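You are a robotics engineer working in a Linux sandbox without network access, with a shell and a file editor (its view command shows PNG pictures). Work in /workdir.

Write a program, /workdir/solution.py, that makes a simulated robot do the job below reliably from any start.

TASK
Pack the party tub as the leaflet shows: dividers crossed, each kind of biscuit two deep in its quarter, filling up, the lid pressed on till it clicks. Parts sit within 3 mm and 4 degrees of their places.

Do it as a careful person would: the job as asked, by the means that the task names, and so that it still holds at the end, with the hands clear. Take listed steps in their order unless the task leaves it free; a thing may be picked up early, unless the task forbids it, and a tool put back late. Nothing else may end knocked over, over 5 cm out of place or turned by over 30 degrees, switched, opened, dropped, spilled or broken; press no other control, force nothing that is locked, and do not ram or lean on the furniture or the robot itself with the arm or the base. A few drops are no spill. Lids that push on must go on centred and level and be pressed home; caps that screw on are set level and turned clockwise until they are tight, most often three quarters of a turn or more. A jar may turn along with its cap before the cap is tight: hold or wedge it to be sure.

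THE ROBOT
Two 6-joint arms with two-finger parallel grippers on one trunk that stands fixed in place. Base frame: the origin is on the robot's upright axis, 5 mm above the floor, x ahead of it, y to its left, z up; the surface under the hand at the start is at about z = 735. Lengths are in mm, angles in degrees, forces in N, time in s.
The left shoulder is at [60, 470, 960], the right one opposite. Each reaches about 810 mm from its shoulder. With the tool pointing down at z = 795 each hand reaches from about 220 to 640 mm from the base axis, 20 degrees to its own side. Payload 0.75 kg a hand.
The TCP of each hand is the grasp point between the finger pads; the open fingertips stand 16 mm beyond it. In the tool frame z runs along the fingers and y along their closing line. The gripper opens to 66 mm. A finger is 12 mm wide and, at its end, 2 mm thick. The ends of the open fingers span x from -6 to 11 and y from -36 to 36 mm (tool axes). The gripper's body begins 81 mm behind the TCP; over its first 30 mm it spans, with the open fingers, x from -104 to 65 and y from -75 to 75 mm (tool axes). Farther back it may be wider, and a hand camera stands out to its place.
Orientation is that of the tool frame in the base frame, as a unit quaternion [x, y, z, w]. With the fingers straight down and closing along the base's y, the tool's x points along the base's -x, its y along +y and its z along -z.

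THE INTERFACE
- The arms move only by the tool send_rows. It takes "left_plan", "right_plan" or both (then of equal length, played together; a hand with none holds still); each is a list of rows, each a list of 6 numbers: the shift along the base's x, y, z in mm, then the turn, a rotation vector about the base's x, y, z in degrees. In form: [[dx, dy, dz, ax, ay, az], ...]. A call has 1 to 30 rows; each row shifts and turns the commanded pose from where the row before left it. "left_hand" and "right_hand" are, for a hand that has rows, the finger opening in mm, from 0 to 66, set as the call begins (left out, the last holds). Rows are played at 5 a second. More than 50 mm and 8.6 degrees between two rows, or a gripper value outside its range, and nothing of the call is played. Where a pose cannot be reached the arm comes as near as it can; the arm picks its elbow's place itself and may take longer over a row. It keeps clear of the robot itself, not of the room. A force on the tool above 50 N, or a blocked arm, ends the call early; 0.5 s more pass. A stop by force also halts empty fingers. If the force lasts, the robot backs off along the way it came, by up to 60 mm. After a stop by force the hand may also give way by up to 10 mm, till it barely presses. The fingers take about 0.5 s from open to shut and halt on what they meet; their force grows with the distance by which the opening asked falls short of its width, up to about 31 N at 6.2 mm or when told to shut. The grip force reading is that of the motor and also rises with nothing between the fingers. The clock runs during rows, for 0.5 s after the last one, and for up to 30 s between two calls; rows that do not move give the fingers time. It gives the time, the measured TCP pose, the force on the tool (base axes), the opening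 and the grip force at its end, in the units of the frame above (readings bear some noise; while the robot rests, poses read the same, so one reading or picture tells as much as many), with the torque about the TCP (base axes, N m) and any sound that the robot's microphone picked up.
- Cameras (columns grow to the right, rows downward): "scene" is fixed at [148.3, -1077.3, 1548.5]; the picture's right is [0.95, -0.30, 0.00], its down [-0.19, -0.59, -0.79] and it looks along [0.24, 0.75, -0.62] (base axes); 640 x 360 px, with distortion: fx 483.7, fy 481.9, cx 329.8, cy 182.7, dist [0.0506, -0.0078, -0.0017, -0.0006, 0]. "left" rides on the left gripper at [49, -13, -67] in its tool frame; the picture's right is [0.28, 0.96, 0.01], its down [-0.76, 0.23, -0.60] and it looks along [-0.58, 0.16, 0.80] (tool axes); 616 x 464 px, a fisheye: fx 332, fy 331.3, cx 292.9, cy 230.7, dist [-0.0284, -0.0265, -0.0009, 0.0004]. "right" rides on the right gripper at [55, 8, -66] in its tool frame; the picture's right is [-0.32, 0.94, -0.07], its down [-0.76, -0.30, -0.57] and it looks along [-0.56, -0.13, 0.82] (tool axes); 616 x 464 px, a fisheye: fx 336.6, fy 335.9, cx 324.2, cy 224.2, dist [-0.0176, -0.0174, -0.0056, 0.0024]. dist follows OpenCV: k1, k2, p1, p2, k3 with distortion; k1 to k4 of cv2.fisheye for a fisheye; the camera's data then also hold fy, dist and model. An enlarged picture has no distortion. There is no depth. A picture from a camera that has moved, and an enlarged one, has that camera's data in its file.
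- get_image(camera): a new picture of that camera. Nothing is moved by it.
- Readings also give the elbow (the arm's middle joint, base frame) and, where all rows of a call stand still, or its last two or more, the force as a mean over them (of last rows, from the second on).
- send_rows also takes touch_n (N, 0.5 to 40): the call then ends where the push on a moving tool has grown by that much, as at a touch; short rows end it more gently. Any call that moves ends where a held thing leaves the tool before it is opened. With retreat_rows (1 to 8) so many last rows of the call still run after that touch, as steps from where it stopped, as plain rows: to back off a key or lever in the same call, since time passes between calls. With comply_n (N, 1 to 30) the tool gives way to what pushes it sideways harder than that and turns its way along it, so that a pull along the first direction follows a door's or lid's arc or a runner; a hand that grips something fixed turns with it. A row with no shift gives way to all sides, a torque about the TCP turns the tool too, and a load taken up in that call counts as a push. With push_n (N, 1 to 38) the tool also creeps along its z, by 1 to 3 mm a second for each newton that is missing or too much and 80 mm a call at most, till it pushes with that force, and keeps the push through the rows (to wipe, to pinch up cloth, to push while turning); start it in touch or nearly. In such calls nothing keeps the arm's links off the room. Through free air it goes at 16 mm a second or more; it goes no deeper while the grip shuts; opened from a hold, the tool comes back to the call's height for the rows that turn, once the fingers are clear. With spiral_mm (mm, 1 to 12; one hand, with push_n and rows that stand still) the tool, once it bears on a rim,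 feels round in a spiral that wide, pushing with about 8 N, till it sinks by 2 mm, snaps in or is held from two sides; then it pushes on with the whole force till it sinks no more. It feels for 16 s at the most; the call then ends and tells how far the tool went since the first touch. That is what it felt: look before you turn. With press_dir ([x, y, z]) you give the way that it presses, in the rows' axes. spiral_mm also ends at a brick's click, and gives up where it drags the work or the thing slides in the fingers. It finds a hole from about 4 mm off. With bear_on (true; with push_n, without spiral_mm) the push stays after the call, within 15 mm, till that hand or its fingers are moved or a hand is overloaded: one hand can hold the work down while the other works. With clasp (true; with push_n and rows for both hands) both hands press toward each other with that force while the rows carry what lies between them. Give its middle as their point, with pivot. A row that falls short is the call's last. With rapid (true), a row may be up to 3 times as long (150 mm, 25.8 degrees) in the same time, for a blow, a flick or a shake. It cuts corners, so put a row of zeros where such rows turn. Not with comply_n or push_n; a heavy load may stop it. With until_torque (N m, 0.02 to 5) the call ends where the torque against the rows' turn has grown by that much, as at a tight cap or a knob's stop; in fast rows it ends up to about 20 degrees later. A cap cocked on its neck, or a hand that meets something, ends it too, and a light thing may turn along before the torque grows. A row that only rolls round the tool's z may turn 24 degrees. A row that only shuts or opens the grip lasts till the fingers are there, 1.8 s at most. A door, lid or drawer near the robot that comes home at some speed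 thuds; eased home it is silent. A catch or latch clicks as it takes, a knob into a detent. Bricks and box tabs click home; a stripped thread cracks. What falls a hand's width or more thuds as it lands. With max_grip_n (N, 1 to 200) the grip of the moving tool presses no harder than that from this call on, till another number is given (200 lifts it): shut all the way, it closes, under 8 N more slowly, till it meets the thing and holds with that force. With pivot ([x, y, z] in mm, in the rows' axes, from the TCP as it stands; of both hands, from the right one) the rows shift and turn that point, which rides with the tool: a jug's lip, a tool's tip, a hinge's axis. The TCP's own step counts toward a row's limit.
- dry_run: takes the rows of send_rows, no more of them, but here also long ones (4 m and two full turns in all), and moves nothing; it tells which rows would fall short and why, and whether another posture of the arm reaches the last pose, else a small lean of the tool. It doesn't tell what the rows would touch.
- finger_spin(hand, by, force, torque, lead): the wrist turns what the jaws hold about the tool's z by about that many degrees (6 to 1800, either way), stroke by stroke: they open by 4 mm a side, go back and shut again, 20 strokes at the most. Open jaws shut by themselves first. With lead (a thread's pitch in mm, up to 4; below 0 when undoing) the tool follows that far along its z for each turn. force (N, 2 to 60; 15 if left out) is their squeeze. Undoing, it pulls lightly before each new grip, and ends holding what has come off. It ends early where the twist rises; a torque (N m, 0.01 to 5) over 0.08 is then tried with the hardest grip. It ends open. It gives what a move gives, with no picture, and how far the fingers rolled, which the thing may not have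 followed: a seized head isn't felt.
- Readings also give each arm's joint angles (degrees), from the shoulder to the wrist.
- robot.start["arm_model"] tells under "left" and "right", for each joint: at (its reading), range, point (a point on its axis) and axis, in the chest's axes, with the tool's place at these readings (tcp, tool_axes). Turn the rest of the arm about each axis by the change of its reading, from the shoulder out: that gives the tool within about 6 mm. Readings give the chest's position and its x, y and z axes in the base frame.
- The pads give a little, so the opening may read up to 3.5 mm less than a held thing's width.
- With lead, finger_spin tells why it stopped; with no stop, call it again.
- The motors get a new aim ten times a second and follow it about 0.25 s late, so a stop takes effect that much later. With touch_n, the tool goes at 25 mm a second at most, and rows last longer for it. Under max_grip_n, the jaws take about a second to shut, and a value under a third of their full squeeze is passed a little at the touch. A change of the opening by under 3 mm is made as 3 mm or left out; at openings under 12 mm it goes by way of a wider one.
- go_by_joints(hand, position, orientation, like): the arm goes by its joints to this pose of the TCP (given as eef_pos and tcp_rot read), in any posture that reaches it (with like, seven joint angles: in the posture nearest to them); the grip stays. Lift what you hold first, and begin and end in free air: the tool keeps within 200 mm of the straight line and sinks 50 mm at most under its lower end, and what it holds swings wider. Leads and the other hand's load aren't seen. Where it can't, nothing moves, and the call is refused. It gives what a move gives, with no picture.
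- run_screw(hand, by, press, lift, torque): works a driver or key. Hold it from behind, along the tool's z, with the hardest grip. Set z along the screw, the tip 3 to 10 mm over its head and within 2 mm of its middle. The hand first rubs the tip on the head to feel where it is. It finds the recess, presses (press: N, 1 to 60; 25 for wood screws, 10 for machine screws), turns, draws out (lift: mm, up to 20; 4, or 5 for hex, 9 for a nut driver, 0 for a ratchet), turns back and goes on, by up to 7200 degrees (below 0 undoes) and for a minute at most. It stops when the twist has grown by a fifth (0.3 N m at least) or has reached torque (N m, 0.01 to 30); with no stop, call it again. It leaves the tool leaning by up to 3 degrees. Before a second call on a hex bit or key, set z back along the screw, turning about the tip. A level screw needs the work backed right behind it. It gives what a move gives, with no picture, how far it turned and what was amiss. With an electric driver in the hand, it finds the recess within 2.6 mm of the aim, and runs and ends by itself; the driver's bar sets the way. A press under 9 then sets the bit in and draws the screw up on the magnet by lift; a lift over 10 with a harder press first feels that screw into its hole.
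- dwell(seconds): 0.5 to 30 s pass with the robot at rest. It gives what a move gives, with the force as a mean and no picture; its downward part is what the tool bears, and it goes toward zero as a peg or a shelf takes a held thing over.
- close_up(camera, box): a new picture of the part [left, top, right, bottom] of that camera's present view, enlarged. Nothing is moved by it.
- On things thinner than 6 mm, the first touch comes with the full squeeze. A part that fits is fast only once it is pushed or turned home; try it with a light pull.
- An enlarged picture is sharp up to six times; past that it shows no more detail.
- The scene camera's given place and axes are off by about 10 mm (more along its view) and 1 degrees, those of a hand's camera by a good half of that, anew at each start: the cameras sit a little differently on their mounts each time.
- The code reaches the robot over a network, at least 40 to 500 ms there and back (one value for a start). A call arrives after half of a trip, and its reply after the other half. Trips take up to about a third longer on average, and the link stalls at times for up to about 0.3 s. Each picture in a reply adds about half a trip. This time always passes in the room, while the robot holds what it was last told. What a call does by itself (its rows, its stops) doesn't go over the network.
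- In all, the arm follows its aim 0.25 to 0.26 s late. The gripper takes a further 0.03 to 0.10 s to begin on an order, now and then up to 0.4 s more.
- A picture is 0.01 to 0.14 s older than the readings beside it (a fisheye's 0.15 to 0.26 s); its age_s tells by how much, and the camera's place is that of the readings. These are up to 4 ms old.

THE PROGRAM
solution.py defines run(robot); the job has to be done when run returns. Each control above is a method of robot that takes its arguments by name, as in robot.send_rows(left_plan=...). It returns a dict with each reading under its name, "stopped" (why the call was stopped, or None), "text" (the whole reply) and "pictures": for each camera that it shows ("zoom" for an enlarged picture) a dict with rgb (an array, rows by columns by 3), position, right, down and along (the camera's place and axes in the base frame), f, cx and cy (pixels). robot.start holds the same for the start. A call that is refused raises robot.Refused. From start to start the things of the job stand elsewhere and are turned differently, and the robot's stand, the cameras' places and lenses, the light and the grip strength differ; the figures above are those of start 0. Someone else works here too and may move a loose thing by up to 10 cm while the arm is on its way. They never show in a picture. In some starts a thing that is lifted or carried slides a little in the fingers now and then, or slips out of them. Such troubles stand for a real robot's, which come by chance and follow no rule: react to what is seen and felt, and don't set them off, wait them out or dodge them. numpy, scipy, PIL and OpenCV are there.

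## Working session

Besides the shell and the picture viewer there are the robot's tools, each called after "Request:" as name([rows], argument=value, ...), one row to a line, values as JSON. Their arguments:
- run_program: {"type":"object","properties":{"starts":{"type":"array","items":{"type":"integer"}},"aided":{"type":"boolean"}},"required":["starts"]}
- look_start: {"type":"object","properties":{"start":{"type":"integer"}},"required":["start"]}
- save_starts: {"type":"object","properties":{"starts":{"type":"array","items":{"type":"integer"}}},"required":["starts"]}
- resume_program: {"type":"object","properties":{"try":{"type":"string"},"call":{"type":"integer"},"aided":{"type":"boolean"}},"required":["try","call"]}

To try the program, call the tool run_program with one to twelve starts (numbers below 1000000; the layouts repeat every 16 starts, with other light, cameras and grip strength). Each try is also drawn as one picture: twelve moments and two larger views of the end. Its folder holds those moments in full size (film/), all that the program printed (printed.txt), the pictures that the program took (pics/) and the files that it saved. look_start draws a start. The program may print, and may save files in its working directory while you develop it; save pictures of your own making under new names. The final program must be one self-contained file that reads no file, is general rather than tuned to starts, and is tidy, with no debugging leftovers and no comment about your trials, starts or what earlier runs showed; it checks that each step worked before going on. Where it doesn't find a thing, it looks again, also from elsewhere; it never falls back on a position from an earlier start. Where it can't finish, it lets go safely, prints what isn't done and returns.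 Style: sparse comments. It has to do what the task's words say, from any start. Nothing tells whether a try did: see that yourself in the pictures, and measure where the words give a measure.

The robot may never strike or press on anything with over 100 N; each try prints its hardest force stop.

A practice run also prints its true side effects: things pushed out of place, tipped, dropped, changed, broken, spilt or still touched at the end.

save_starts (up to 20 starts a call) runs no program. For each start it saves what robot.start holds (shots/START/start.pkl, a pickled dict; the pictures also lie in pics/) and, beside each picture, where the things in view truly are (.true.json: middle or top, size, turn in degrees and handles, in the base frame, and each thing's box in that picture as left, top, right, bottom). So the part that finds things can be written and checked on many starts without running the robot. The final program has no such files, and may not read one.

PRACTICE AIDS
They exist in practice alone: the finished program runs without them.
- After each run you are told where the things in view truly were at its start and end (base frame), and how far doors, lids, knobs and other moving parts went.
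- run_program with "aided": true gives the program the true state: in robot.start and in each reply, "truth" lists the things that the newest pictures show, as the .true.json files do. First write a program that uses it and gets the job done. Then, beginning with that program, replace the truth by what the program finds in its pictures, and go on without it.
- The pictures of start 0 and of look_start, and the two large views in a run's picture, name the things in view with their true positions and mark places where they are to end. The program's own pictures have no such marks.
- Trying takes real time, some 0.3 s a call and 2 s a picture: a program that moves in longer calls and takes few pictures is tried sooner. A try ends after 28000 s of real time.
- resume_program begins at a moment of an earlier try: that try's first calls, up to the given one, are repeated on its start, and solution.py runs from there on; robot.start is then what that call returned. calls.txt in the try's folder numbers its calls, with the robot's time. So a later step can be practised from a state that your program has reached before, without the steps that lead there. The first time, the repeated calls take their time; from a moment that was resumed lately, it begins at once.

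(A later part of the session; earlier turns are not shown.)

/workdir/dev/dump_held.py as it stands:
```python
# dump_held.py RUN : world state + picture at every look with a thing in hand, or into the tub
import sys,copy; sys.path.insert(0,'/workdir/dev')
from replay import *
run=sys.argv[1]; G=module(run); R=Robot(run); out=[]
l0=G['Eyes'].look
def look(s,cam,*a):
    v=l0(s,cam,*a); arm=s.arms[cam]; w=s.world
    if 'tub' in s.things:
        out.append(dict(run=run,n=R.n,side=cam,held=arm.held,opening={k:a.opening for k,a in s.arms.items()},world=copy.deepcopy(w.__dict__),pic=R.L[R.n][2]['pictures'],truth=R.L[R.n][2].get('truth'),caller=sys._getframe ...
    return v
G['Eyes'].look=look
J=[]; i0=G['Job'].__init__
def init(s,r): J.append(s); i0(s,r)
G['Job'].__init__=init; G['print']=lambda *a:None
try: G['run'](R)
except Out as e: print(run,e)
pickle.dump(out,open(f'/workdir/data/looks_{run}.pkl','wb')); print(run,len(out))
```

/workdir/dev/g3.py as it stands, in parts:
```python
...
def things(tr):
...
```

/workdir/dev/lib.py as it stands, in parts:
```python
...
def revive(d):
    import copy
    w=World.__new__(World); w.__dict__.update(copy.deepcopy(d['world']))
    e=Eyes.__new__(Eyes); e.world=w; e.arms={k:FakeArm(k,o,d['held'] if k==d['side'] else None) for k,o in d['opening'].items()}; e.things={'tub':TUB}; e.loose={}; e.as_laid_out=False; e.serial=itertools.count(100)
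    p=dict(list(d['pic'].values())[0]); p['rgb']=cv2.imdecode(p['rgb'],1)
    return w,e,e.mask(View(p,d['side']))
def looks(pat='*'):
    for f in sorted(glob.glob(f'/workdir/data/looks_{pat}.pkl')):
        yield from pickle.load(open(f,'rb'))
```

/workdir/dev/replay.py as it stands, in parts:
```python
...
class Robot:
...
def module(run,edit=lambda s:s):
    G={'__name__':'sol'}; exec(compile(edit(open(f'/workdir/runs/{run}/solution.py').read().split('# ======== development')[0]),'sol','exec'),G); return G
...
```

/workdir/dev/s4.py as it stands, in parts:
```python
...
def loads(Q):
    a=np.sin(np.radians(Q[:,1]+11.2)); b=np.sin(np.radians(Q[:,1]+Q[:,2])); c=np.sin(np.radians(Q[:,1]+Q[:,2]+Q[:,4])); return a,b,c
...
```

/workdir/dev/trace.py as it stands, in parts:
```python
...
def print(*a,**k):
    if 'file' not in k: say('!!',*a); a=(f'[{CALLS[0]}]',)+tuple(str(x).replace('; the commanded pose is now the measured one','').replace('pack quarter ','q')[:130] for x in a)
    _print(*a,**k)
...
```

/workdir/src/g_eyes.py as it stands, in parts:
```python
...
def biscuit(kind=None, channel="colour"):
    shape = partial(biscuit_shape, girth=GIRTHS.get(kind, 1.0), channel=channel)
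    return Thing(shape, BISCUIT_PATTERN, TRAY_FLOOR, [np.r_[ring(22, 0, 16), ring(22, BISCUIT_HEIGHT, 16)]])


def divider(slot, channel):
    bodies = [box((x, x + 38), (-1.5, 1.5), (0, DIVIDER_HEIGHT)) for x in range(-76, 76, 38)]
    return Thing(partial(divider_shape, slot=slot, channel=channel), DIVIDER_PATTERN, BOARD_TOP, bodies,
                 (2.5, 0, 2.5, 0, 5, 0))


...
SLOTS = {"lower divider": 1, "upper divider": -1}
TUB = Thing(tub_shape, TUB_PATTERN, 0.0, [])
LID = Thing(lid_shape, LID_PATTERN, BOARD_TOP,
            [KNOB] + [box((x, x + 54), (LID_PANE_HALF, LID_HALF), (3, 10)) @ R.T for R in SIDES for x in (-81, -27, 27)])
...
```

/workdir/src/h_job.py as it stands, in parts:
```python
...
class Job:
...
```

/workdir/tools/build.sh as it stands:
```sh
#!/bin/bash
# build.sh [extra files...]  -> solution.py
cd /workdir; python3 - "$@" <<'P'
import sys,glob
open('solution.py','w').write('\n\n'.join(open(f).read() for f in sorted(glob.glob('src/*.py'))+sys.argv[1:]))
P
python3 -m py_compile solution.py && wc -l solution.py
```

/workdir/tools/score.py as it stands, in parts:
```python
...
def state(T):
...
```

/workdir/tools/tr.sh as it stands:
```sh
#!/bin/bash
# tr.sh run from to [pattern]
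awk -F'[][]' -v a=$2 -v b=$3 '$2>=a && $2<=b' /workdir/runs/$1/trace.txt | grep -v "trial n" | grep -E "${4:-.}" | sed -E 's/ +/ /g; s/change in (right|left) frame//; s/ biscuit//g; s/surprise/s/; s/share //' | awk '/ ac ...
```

View /workdir/view/a.png

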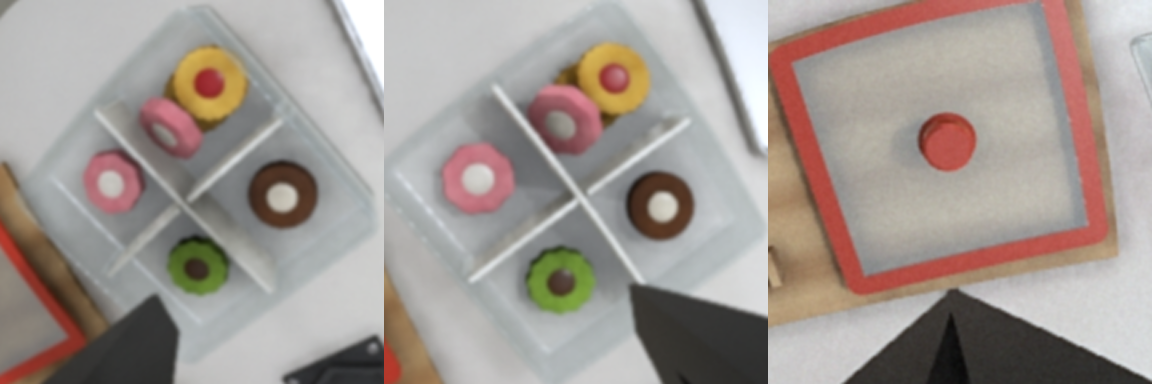

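```bash
cd /workdir
cat > tools/resume.py <<'E'
import sys,base64,zlib; sys.path.insert(0,'/workdir/dev')
from replay import *
run,call=sys.argv[1],int(sys.argv[2]); G=module(run); R=Robot(run); R.L=R.L[:call+1]; J=[]; i0=G['Job'].__init__
def init(s,r): J.append(s); i0(s,r)
G['Job'].__init__=init; G['print']=lambda *a:None
try: G['run'](R)
except Out: pass
j=J[0]; assert R.n==call+1,R.n
S=dict(world=j.world.__dict__,arms={k:{a:b for a,b in arm.__dict__.items() if a not in('robot','world','reply')} for k,arm in j.arms.items()},
  job={a:b for a,b in j.__dict__.items() if a not in('world','arms','left','right','eyes')},loose=j.eyes.loose,things=list(j.eyes.things),serial=next(j.eyes.serial))
open('/workdir/dev/state.py','w').write(f'''
import pickle,base64,zlib
STATE={base64.b64encode(zlib.compress(pickle.dumps(S)))!r}
def restore(robot):
    S=pickle.loads(zlib.decompress(base64.b64decode(STATE)))
    robot.start=dict(robot.dwell(seconds=0.5),pictures={{c:robot.get_image(camera=c)['pictures'][c] for c in('scene','left','right')}})
    j=Job(robot); j.world.__dict__.update(S['world']); j.__dict__.update(S['job'])
    for k,a in S['arms'].items(): j.arms[k].__dict__.update(a)
    e=j.eyes; e.loose=S['loose']; e.serial=itertools.count(S['serial']); e.as_laid_out=False
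    for n in S['things']: e.things[n]=TUB if n=='tub' else LID if n=='lid' else divider(SLOTS[n],'any' if n in j.fitted or n==j.right.held else 'pale') if n in SLOTS else biscuit(n.split()[0])
    return j
''')
print(S['job']['stacks'],S['loose'],[a['held'] for a in S['arms'].values()])
E
tools/tr.sh 018_start9 0 400 'pack_biscuit|set_lid' | tr '\n' ' '; sed -n '1,3p;200,202p' runs/018_start9/calls.txt | cut -c1-120
```

```text
 [86] == pack_biscuit 0 0 [124] == pack_biscuit 1 0 [144] == pack_biscuit 2 0 [188] == pack_biscuit 3 0 [212] == pack_biscuit 0 1 [250] == pack_biscuit 1 1 [267] == pack_biscuit 2 1 [303] == pack_biscuit 3 1 [322] == set_lid 1 4.3 s send_rows
2 6.6 s send_rows
3 6.9 s get_image
200 437.4 s send_rows
201 440.6 s send_rows
202 444.3 s send_rows
```

```bash
cd /workdir && wc -l src/*.py && cat src/a_geom.py src/b_view.py
```

```text
   84 src/a_geom.py
  182 src/b_view.py
  100 src/c_shapes.py
  151 src/d_world.py
  143 src/e_search.py
  163 src/f_arm.py
  269 src/g_eyes.py
  584 src/h_job.py
 1676 total
"""Packs the party tub: crossed dividers, two layers of biscuits as on the leaflet, lid pressed on."""
import itertools
from functools import partial

import cv2
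import numpy as np
from scipy import ndimage
from scipy.spatial.transform import Rotation

UP = np.array([0.0, 0.0, 1.0])


class Failed(Exception):
    """A step could not be done."""


# ---------------------------------------------------------------- geometry

def rot(vec):
    return cv2.Rodrigues(np.radians(np.asarray(vec, float)))[0]


def rotvec(R):
    return Rotation.from_matrix(R).as_rotvec(degrees=True)


def rot_y(angle):
    c, s = np.cos(np.radians(angle)), np.sin(np.radians(angle))
    return np.array([[c, 0, s], [0, 1, 0], [-s, 0, c]])


def rot_z(angle):
    c, s = np.cos(np.radians(angle)), np.sin(np.radians(angle))
    return np.array([[c, -s, 0], [s, c, 0], [0, 0, 1]])


def frame(R=None, p=(0, 0, 0)):
    T = np.eye(4)
    if R is not None:
        T[:3, :3] = R
    T[:3, 3] = p
    return T


def inverse(T):
    return frame(T[:3, :3].T, -T[:3, :3].T @ T[:3, 3])


def apply(T, points):
    return np.asarray(points, float) @ T[:3, :3].T + T[:3, 3]


def shifted(T, shift):
    return frame(T[:3, :3], T[:3, 3] + shift)


def nudged(T, step):
    """T shifted, and turned about its own origin, along the axes of its parent."""
    return frame(rot(step[3:6]) @ T[:3, :3], T[:3, 3] + step[:3])


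def difference(A, B):
    """The step that nudges B onto A."""
    return np.r_[A[:3, 3] - B[:3, 3], rotvec(A[:3, :3] @ B[:3, :3].T)]


def yaw_of(T):
    return np.degrees(np.arctan2(T[1, 0], T[0, 0]))


def tilt_of(T):
    return np.degrees(np.arccos(np.clip(T[2, 2], -1, 1)))


def wrap(angle, period=360.0):
    return (angle + period / 2) % period - period / 2


def norm(v):
    return np.linalg.norm(v, axis=-1)


def unit(v):
    return v / np.maximum(norm(v), 1e-9)[..., None]
# ---------------------------------------------------------------- pictures

def given_pose(picture):
    u, _, vt = np.linalg.svd(np.c_[picture["right"], picture["down"], picture["along"]])
    return frame(u @ vt, picture["position"])


class View:
    """A picture, its lens, and colour channels in which a wanted edge is a step of about 1."""

    def __init__(self, picture, camera):
        self.camera = camera + " camera"
        self.focal = np.array([picture["f"], picture.get("fy", picture["f"])], float)
        self.centre = np.array([picture["cx"], picture["cy"]], float)
        self.fisheye = picture.get("model") == "fisheye"
        self.dist = picture.get("dist")

        rgb = cv2.GaussianBlur(np.asarray(picture["rgb"], np.float32), (0, 0), 0.7) + 4
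        some = rgb[::4, ::4].reshape(-1, 3)
        paleness = some.min(1) * (some.max(1) < 245)
        some = some[paleness >= np.percentile(paleness, 72)]
        self.rgb = rgb / np.median(some, 0)
        self.size = np.array(rgb.shape[1::-1])
        self.hidden = np.zeros(rgb.shape[:2], np.float32)
        r, g, b = cv2.split(self.rgb)
        light = (r + g + b) / 3
        self.channels = {
            "light": light / 0.4,
            "dark": -light / 0.4,
            "shine": np.log(light) / 0.2,
            "tint": np.clip(np.log((b + g) / (2 * r)), -0.12, 0.12) / 0.03,
            "red": (r + b - 2 * g) / (light + 0.03),
            "pale": -(r - b) / (r + b + 0.03) / 0.25,
            "colour": np.sqrt(((r - g) ** 2 + (g - b) ** 2 + (b - r) ** 2) / 2) / (light + 0.05) / 0.35,
        }
        murky = (light < 0.3) | (self.channels["colour"] > 0.6)
        self.murky = cv2.dilate(murky.astype(np.float32), np.ones((5, 5), np.uint8))

    def project(self, points):
        """Pixels of points in the camera's frame."""
        x, y, z = np.moveaxis(np.asarray(points, float), -1, 0)
        d = self.dist
        if self.fisheye:
            r = np.hypot(x, y) + 1e-9
            t = np.arctan2(r, z)
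            t2 = np.minimum(t, 1.2) ** 2
            gain = t * (1 + t2 * (d[0] + t2 * (d[1] + t2 * (d[2] + t2 * d[3])))) / r
            x, y = x * gain, y * gain
        else:
            x, y = x / np.maximum(z, 1.0), y / np.maximum(z, 1.0)
            if d is not None:
                r2 = np.minimum(x * x + y * y, 2.0)
                gain = 1 + r2 * (d[0] + r2 * (d[1] + r2 * d[4]))
                x, y = (x * gain + 2 * d[2] * x * y + d[3] * (r2 + 2 * x * x),
                        y * gain + d[2] * (r2 + 2 * y * y) + 2 * d[3] * x * y)
        return np.stack([x, y], -1) * self.focal + self.centre

    def cover(self, channel):
        return self.hidden + self.murky if channel == "tint" else self.hidden

    def hide(self, points, margin=3):
        """Marks the convex outline of these camera-frame points as covered."""
        hull = cv2.convexHull(np.clip(self.project(points), -5000, 5000).astype(np.int32))
        cv2.fillConvexPoly(self.hidden, hull, 1.0)
        cv2.polylines(self.hidden, [hull], True, 1.0, 2 * margin)


def sample(image, pixels):
    """Values of the image at these pixels, NaN outside it."""
    grid = np.clip(pixels, -9, 9999).reshape(len(pixels), -1, 2).astype(np.float32)
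    values = cv2.remap(image, grid, None, cv2.INTER_LINEAR, borderMode=cv2.BORDER_CONSTANT,
                       borderValue=(np.nan,) * 3)
    return values.reshape(pixels.shape[:-1] + image.shape[2:])


# ---------------------------------------------------------------- fitting outlines
# An outline is a list of (channel, pieces, roughness in mm). A piece of edge is three points:
# its middle, its end, and a point on the side where the channel is higher.

def line(start, end, side, count):
    start, end = np.asarray(start, float), np.asarray(end, float)
    middle = start + (np.arange(count)[:, None] + 0.5) / count * (end - start)
    return np.stack([middle, middle + (end - start) / (2 * count), middle + side], 1)


def ring(radius, z, count):
    angle = np.arange(count) * 2 * np.pi / count
    return np.c_[radius * np.cos(angle), radius * np.sin(angle), np.full(count, z)]


def silhouette(points, eye):
    """Index pairs of the edges that bound the convex hull of the points as seen from the eye."""
    rays = unit(points - eye)
    ahead = unit(rays.mean(0))
    across = unit(np.cross(ahead, np.eye(3)[np.argmin(abs(ahead))]))
    flat = np.c_[rays @ across, rays @ np.cross(ahead, across)] / np.maximum(rays @ ahead, 0.05)[:, None]
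    order = cv2.convexHull(flat.astype(np.float32), returnPoints=False).ravel()
    return list(zip(order, np.roll(order, -1)))


def edge_normals(pixels):
    normal = unit((pixels[:, 1] - pixels[:, 0])[:, ::-1] * [1, -1])
    return normal * np.where(((pixels[:, 2] - pixels[:, 0]) * normal).sum(1) < 0, -1, 1)[:, None]


def find_edges(view, channel, pieces, reach):
    """Searches across each piece (camera frame) for its step: pixels, normals, seen and found flags."""
    pixels = view.project(pieces)
    along, normal = pixels[:, 1] - pixels[:, 0], edge_normals(pixels)
    offsets = np.arange(-np.ceil(reach) - 3, np.ceil(reach) + 3.1, 0.5)
    grid = (pixels[:, 0, None, None] + offsets[None, :, None, None] * normal[:, None, None]
            + np.linspace(-1, 1, 9)[None, None, :, None] * along[:, None, None])
    blocked = ndimage.maximum_filter1d(~(sample(view.cover(channel), grid).max(2) < 0.5), 7, axis=1)
    colours = np.nan_to_num(sample(view.rgb, grid).mean(2))
    slopes = 7 * ndimage.gaussian_filter1d(colours, 2.0, order=1, axis=1, mode="nearest")
    steps = norm(slopes) / 0.2
    if channel != "any":
        profile = np.nan_to_num(sample(view.channels[channel], grid).mean(2))
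        # a divider is pale against the board, but not against the table
        steps = np.maximum(7 * ndimage.gaussian_filter1d(profile, 2.4, order=1, axis=1, mode="nearest"),
                           0.6 * np.tanh(steps) * (channel == "pale"))

    def peak(strength, weight):
        crest = (strength >= np.roll(strength, 1, 1)) & (strength >= np.roll(strength, -1, 1))
        score = strength * weight * crest * ~blocked * (abs(offsets) <= reach + 0.5)
        best = np.clip(score.argmax(1), 5, len(offsets) - 6)
        low, top, high = (strength[rows, best + i] for i in (-1, 0, 1))
        fine = np.clip(0.25 * (low - high) / np.minimum(low - 2 * top + high, -1e-9), -0.5, 0.5)
        return best, offsets[best] + fine, top * (score[rows, best] > 0)

    rows = np.arange(len(pieces))
    best, offset, height = peak(steps, np.exp(-0.5 * (offsets / reach) ** 2))
    if channel != "tint":
        # colour ratios put a blurred edge too far into its darker side
        contrast = colours[rows, best + 5] - colours[rows, best - 5]
        _, exact, sharp = peak((slopes * contrast[:, None]).sum(2), abs(offsets - offset[:, None]) <= 2)
        offset = np.where(sharp > 0.01, exact, offset)
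    seen = ~blocked[:, len(offsets) // 2]
    return pixels[:, 0] + offset[:, None] * normal, normal, seen, seen & (height > 0.25)


class Fit:
    """The pose, in the camera's frame, that lays a shape's outline on the picture's edges."""

    def __init__(self, view, shape, start, expected, spread, reach):
        stiffness = np.linalg.inv(spread)
        self.pose = start
        while True:
            outline = shape(inverse(self.pose)[:3, 3])
            points = np.concatenate([pieces[:, 0] for _, pieces, _ in outline])
            roughness = np.concatenate([np.full(len(pieces), rough) for _, pieces, rough in outline])
            placed = apply(self.pose, points)
            moves = np.stack([view.project(placed + 0.1 * e) - view.project(placed) for e in np.eye(3)], 2) * 10
            inside = (abs(view.project(placed) / view.size - 0.5) < 0.5).all(1)
            per_mm = np.median(np.sqrt((moves[inside] ** 2).sum((1, 2)) / 2)) if inside.any() else 1.0
            search = np.clip(reach * per_mm, 2.0, 40.0)
            edges = [find_edges(view, c, apply(self.pose, p), search) for c, p, _ in outline]
            pixels, normals, seen, found = (np.concatenate(column) for column in zip(*edges))
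            gradient = np.einsum("ni,nij->nj", normals, moves)
            noise = np.hypot(0.35, roughness * norm(gradient))
            jacobian = np.c_[gradient, np.radians(np.cross(placed - self.pose[:3, 3], gradient))]
            # neighbouring pieces share their errors
            weight = found / noise ** 2 * min(1.0, 24 / max(found.sum(), 1))
            for _ in range(5):
                miss = ((view.project(apply(self.pose, points)) - pixels) * normals).sum(1) * found
                robust = weight / (1 + (miss / np.maximum(1.5 * noise, search / 4)) ** 2)
                self.information = jacobian.T @ (jacobian * robust[:, None])
                self.pull = jacobian.T @ (robust * miss)
                step = -np.linalg.solve(self.information + stiffness,
                                        self.pull + stiffness @ difference(self.pose, expected))
                self.pose = nudged(self.pose, step)
                self.pull += self.information @ step
            if reach < 0.8:
                break
            reach *= 0.65
        self.points, self.seen = points, seen
        self.matched = found & (abs(miss) < 2.5 * noise)
        self.count = int(self.matched.sum())
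        self.support = float((found / (1 + (miss / (1.5 * noise)) ** 2)).sum())
        self.share = self.count / max(seen.sum(), 1)
        away = difference(self.pose, expected)
        self.surprise = float(np.sqrt(away @ stiffness @ away))
```

```bash
cd /workdir && cat src/c_shapes.py src/d_world.py
```

```text
# ---------------------------------------------------------------- shapes
# Sizes are those of a tub 160 mm wide; the scale of the set at hand is estimated from the pictures.
# Each shape has its origin in the middle of its foot and gives the outline seen from an eye.

TUB_HALF, TUB_FOOT_HALF, TUB_HEIGHT, TUB_FLOOR = 80.0, 75.1, 46.8, 3.3
DIVIDER_HALF, DIVIDER_HEIGHT = 76.15, 34.0
LID_HALF, LID_PANE_HALF, LID_RIM, LID_SEAT = 80.9, 68.85, 9.8, 39.6
KNOB_TOP = 31.9
KNOB = np.r_[ring(16.2, 10.5, 16), ring(11.8, KNOB_TOP, 16)]
BISCUIT_RADIUS, BISCUIT_HEIGHT, FILLING_RADIUS = 20.65, 12.0, 8.95
BOARD_TOP, TRAY_FLOOR = 8.0, 3.6
SIDES = [rot_z(90 * i) for i in range(4)]


def box(xs, ys, zs):
    """Points along the long (x) edges of a box."""
    return np.array(list(itertools.product(np.linspace(*xs, 5), ys, zs)), float)


def tub_shape(eye):
    pieces = []
    for R in SIDES:
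        x, _, z = eye @ R
        band = abs(TUB_FOOT_HALF + (x - TUB_FOOT_HALF) * TUB_HEIGHT / z - TUB_HALF)
        if x < TUB_HALF or band > 5:
            down = [TUB_FOOT_HALF - TUB_HALF, 0, -TUB_HEIGHT]
            pieces.append(line([TUB_HALF, -70, TUB_HEIGHT], [TUB_HALF, 70, TUB_HEIGHT], unit(np.array(down)), 10) @ R.T)
            if band > 5:
                pieces.append(line([TUB_FOOT_HALF, -66, 1.7], [TUB_FOOT_HALF, 66, 1.7], -unit(np.array(down)), 8) @ R.T)
    return [("tint", np.concatenate(pieces), 0.3)]


def divider_shape(eye, slot, channel):
    """slot is 1 for the divider slotted from above, -1 for the other, 0 for the long edges alone."""
    h, end, face = DIVIDER_HEIGHT, DIVIDER_HALF, np.copysign(1.5, eye[1])
    slant = abs(eye[1]) / np.hypot(eye[1], eye[2])
    count, roughness = (7, 0.25) if eye[2] > 130 else (14, 0.15)
    edges, ends, cut = [], [], []
    for s in (-1, 1):
        low = 0 if abs(eye[1]) > 1.5 else h
        edges.append(line([5 * s, -face, h], [(end - 4) * s, -face, h], [0, face, 0], count))
        edges.append(line([5 * s, face, low], [(end - 6) * s, face, low], [0, -face, 0], count))
        if channel == "any" and slant > 0.11:
            edges.append(line([5 * s, face, h], [(end - 4) * s, face, h], [0, face, 0], count))
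        if eye[0] * s < end:
            ends += 2 * [line([end * s, -1, h], [end * s, 1, h], [-s, 0, 0], 1)]
        if slant > 0.12:
            ends.append(line([end * s, face, h / 2], [end * s, face, h - 3], [-s, 0, 0], 2))
        if slant > 0.06:
            cut.append(line([1.7 * s, face, 17 + slot], [1.7 * s, face, 17 + 13 * slot], [s, 0, 0], 3))
        if slot > 0 and eye[0] * s > -0.1 * eye[2]:
            x, z = (3.4, h) if eye[0] * s > 0.42 * (eye[2] - h) else (1.7, h - 4)
            cut += 2 * [line([x * s, -1.2, z], [x * s, 1.2, z], [s, 0, 0], 1)]
        elif slot > 0:
            cut.append(line([1.7 * s, -face, 24], [1.7 * s, -face, 30], [s, 0, 0], 2))
    marks = [("any", np.concatenate(pieces), rough) for pieces, rough in ((ends, 0.4), (cut, 0.12)) if pieces and slot]
    return [(channel, np.concatenate(edges), roughness)] + marks


def round_outline(points, eye):
    """Pieces along the silhouette of a convex body."""
    middle = points.mean(0)
    return np.concatenate([line(points[i], points[j], 0.1 * (middle - (points[i] + points[j]) / 2), 1)
                           for i, j in silhouette(points, eye)])


def lid_shape(eye):
    pieces = []
    for R in SIDES:
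        x = (eye @ R)[0]
        if x < LID_HALF:
            pieces.append(line([LID_HALF, -72, 9.3], [LID_HALF, 72, 9.3], [-1, 0, 0], 10) @ R.T)
        pieces.append(line([LID_PANE_HALF, -64, 10.1], [LID_PANE_HALF, 64, 10.1], [1, 0, 0], 10) @ R.T)
    return [("red", np.concatenate(pieces), 0.2), ("red", round_outline(KNOB, eye), 0.35)]


def biscuit_shape(eye, girth=1.0, channel="colour"):
    body = np.r_[ring(BISCUIT_RADIUS * girth, 1.0, 24), ring(BISCUIT_RADIUS * girth, 8.8, 24)]
    return [(channel, round_outline(body, eye), 0.7),
            ("any", round_outline(ring(FILLING_RADIUS * girth, 9.5, 16), eye), 0.35)]


def finger_corners(opening, side, length=40.0):
    """The tapered end of a finger, in the tool's frame."""
    return np.array([[x + dx * h, side * (opening / 2 + y + (dy + twist * front) * h), 16 - h]
                     for h in (0, length)
                     for front, (x, dx) in enumerate(((-1.47, -0.36), (8.38, 0.2)))
                     for y, dy, twist in ((-0.05, 0.101, 0.01), (1.95, 0.425, 0.016))])


def finger_shape(eye, opening):
    pieces = []
    for side in (-1, 1):
        corners = finger_corners(opening, side)
        for i, j in silhouette(corners, eye):
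            a, b = corners[i], corners[j]
            if min(i, j) < 4 and norm(b - a) > 4:
                pieces.append(line(a + unit(b - a), b - unit(b - a), 0.2 * (corners.mean(0) - (a + b) / 2),
                                   8 if norm(b - a) > 20 else 3))
    return [("dark", np.concatenate(pieces), 0.03)]
# ---------------------------------------------------------------- kinematics

SHOULDERS = {"left": np.array([60.0, 470.0, 960.0]), "right": np.array([60.0, -470.0, 960.0])}
JOINT_SIGNS = {"left": np.array([-1, 1, 1, -1, 1, -1]), "right": np.ones(6)}
UPPER_ARM, FOREARM, HAND = np.array([59.55, 0.0, 300.0]), 300.0, 199.8


def forward(side, q):
    R = rot_z(q[0]) @ rot_y(q[1])
    p = SHOULDERS[side] + R @ UPPER_ARM
    R = R @ rot_y(q[2])
    p = p + R[:, 2] * FOREARM
    R = R @ rot_z(q[3]) @ rot_y(q[4]) @ rot_z(q[5])
    return frame(R, p + R[:, 2] * HAND)


def wrist_of(side, T):
    return T[:3, 3] - HAND * T[:3, 2] - SHOULDERS[side]


def backward(side, T):
    """Joint angles, elbow up, for a tool pose."""
    wrist, upper = wrist_of(side, T), norm(UPPER_ARM)
    crank = np.arctan2(UPPER_ARM[0], UPPER_ARM[2])
    bend = np.arccos(np.clip((wrist @ wrist - upper ** 2 - FOREARM ** 2) / (2 * upper * FOREARM), -1, 1))
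    lean = np.arctan2(norm(wrist[:2]), wrist[2]) - np.arctan2(FOREARM * np.sin(bend), upper + FOREARM * np.cos(bend))
    arm = np.degrees([np.arctan2(wrist[1], wrist[0]), lean - crank, bend + crank])
    M = (rot_z(arm[0]) @ rot_y(arm[1] + arm[2])).T @ T[:3, :3]
    hand = [np.arctan2(M[1, 2], M[0, 2]), np.arccos(np.clip(M[2, 2], -1, 1)), np.arctan2(M[2, 1], -M[2, 0])]
    return np.r_[arm, np.degrees(hand)]


def read_joints(reply, side):
    """The joint readings, refined by the finer reading of the tool's pose."""
    q = np.delete(np.array(reply[side + "_joint angles"], float), 2) * JOINT_SIGNS[side]
    pose = forward(side, q)
    read = frame(Rotation.from_quat(reply[side + "_tcp_rot"]).as_matrix(), reply[side + "_eef_pos"])
    weight = np.repeat([0.5, 0.85], 3)
    jacobian = np.array([difference(forward(side, q + 0.01 * e), pose) * weight / 0.01 for e in np.eye(6)])
    return q + np.linalg.solve(jacobian @ jacobian.T + np.eye(6), jacobian @ (difference(read, pose) * weight))


# ---------------------------------------------------------------- where things are

def spread(across, up, tilt, turn):
    return np.array([across, across, up, tilt, tilt, turn], float)


ARM_WANDER = spread(1.1, 1.0, 0.3, 0.2)


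class World:
    """A Kalman filter over the errors of the arms and cameras, the parts' scale and the things' poses."""

    def __init__(self, start):
        self.mean, self.cov, self.slots, self.links = np.zeros(0), np.zeros((0, 0)), {}, {}
        self.joints = {side: read_joints(start, side) for side in SHOULDERS}
        self.declare("scale", [0.05])
        self.link("table", None, frame(p=(0, 0, 738)), spread(0, 10, 0.1, 0))
        self.link("scene camera", None, given_pose(start["pictures"]["scene"]), spread(12, 12, 1, 1))
        for side in SHOULDERS:
            self.declare(side + " joints", [1.2, 1.5, 1.5, 2.5, 2.5, 2.5, 4, 4, 4])
            self.declare(side, ARM_WANDER)
            mount = inverse(forward(side, self.joints[side])) @ given_pose(start["pictures"][side])
            self.link(side + " camera", side, mount, spread(6, 6, 0.45, 0.45))

    def __getitem__(self, name):
        return self.mean[self.slots[name]]

    def declare(self, name, deviations):
        """Starts a block of the state afresh, at zero."""
        if name not in self.slots:
            self.slots[name] = np.arange(len(deviations)) + len(self.mean)
            self.mean = np.pad(self.mean, (0, len(deviations)))
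            self.cov = np.pad(self.cov, (0, len(deviations)))
        self.fade(name, 0.0, deviations)

    def fade(self, name, keep, deviations):
        slot = self.slots[name]
        self.mean[slot] *= keep
        self.cov[slot] *= keep
        self.cov[:, slot] *= keep
        self.cov[slot, slot] += np.square(deviations)

    def link(self, name, parent, anchor, deviations):
        self.links[name] = parent, anchor
        self.declare(name, deviations)

    def moved(self, side, joints):
        keep = np.exp(-norm(joints - self.joints[side]) / 60)
        self.fade(side, keep, ARM_WANDER * np.sqrt(1 - keep ** 2))
        self.joints[side] = joints

    @property
    def scale(self):
        return 1 + self["scale"][0]

    def pose(self, name, seen_from=None):
        if seen_from is not None:
            return inverse(self.pose(seen_from)) @ self.pose(name)
        if name is None:
            return np.eye(4)
        if name in SHOULDERS:
            error = self[name + " joints"]
            return nudged(shifted(forward(name, self.joints[name] + error[:6]), error[6:]), self[name])
        parent, anchor = self.links[name]
        return self.pose(parent) @ nudged(anchor, self[name])

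    def joints_for(self, side, T):
        """The readings at which the tool truly has this pose."""
        error = self[side + " joints"]
        return backward(side, shifted(nudged(T, -self[side]), -error[6:])) - error[:6]

    def chain(self, name):
        if name in SHOULDERS:
            return [name, name + " joints"]
        return [] if name is None else [name] + self.chain(self.links[name][0])

    def expect(self, name, seen_from):
        """A relative pose, shrunk to the shapes' size, and its derivative by the state."""
        def relative():
            T = self.pose(name, seen_from)
            return T if name in SHOULDERS else frame(T[:3, :3], T[:3, 3] / self.scale)

        pose, jacobian = relative(), np.zeros((6, len(self.mean)))
        for block in {"scale"} | (set(self.chain(name)) ^ set(self.chain(seen_from))):
            for i in self.slots[block]:
                self.mean[i] += 1e-4
                jacobian[:, i] = difference(relative(), pose) / 1e-4
                self.mean[i] -= 1e-4
        return pose, jacobian

    def doubt(self, name, seen_from):
        """Standard deviations of a relative pose."""
        _, jacobian = self.expect(name, seen_from)
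        return np.sqrt(np.diag(jacobian @ self.cov @ jacobian.T))

    def fit(self, view, name, shape, start=None, reach=None):
        expected, jacobian = self.expect(name, view.camera)
        cov = jacobian @ self.cov @ jacobian.T + np.diag(np.square(spread(0.1, 0.1, 0.03, 0.03)))
        if reach is None:
            reach = np.clip(2.5 * np.sqrt(cov[0, 0] + cov[1, 1]), 2.0, 12.0)
        return Fit(view, shape, expected if start is None else start, expected, cov, reach)

    def accept(self, view, name, fit):
        expected, jacobian = self.expect(name, view.camera)
        cross = self.cov @ jacobian.T
        gain = cross @ np.linalg.inv(np.eye(6) + fit.information @ jacobian @ cross)
        self.mean -= gain @ (fit.information @ difference(expected, fit.pose) + fit.pull)
        self.cov -= gain @ fit.information @ cross.T
        self.cov = (self.cov + self.cov.T) / 2
```

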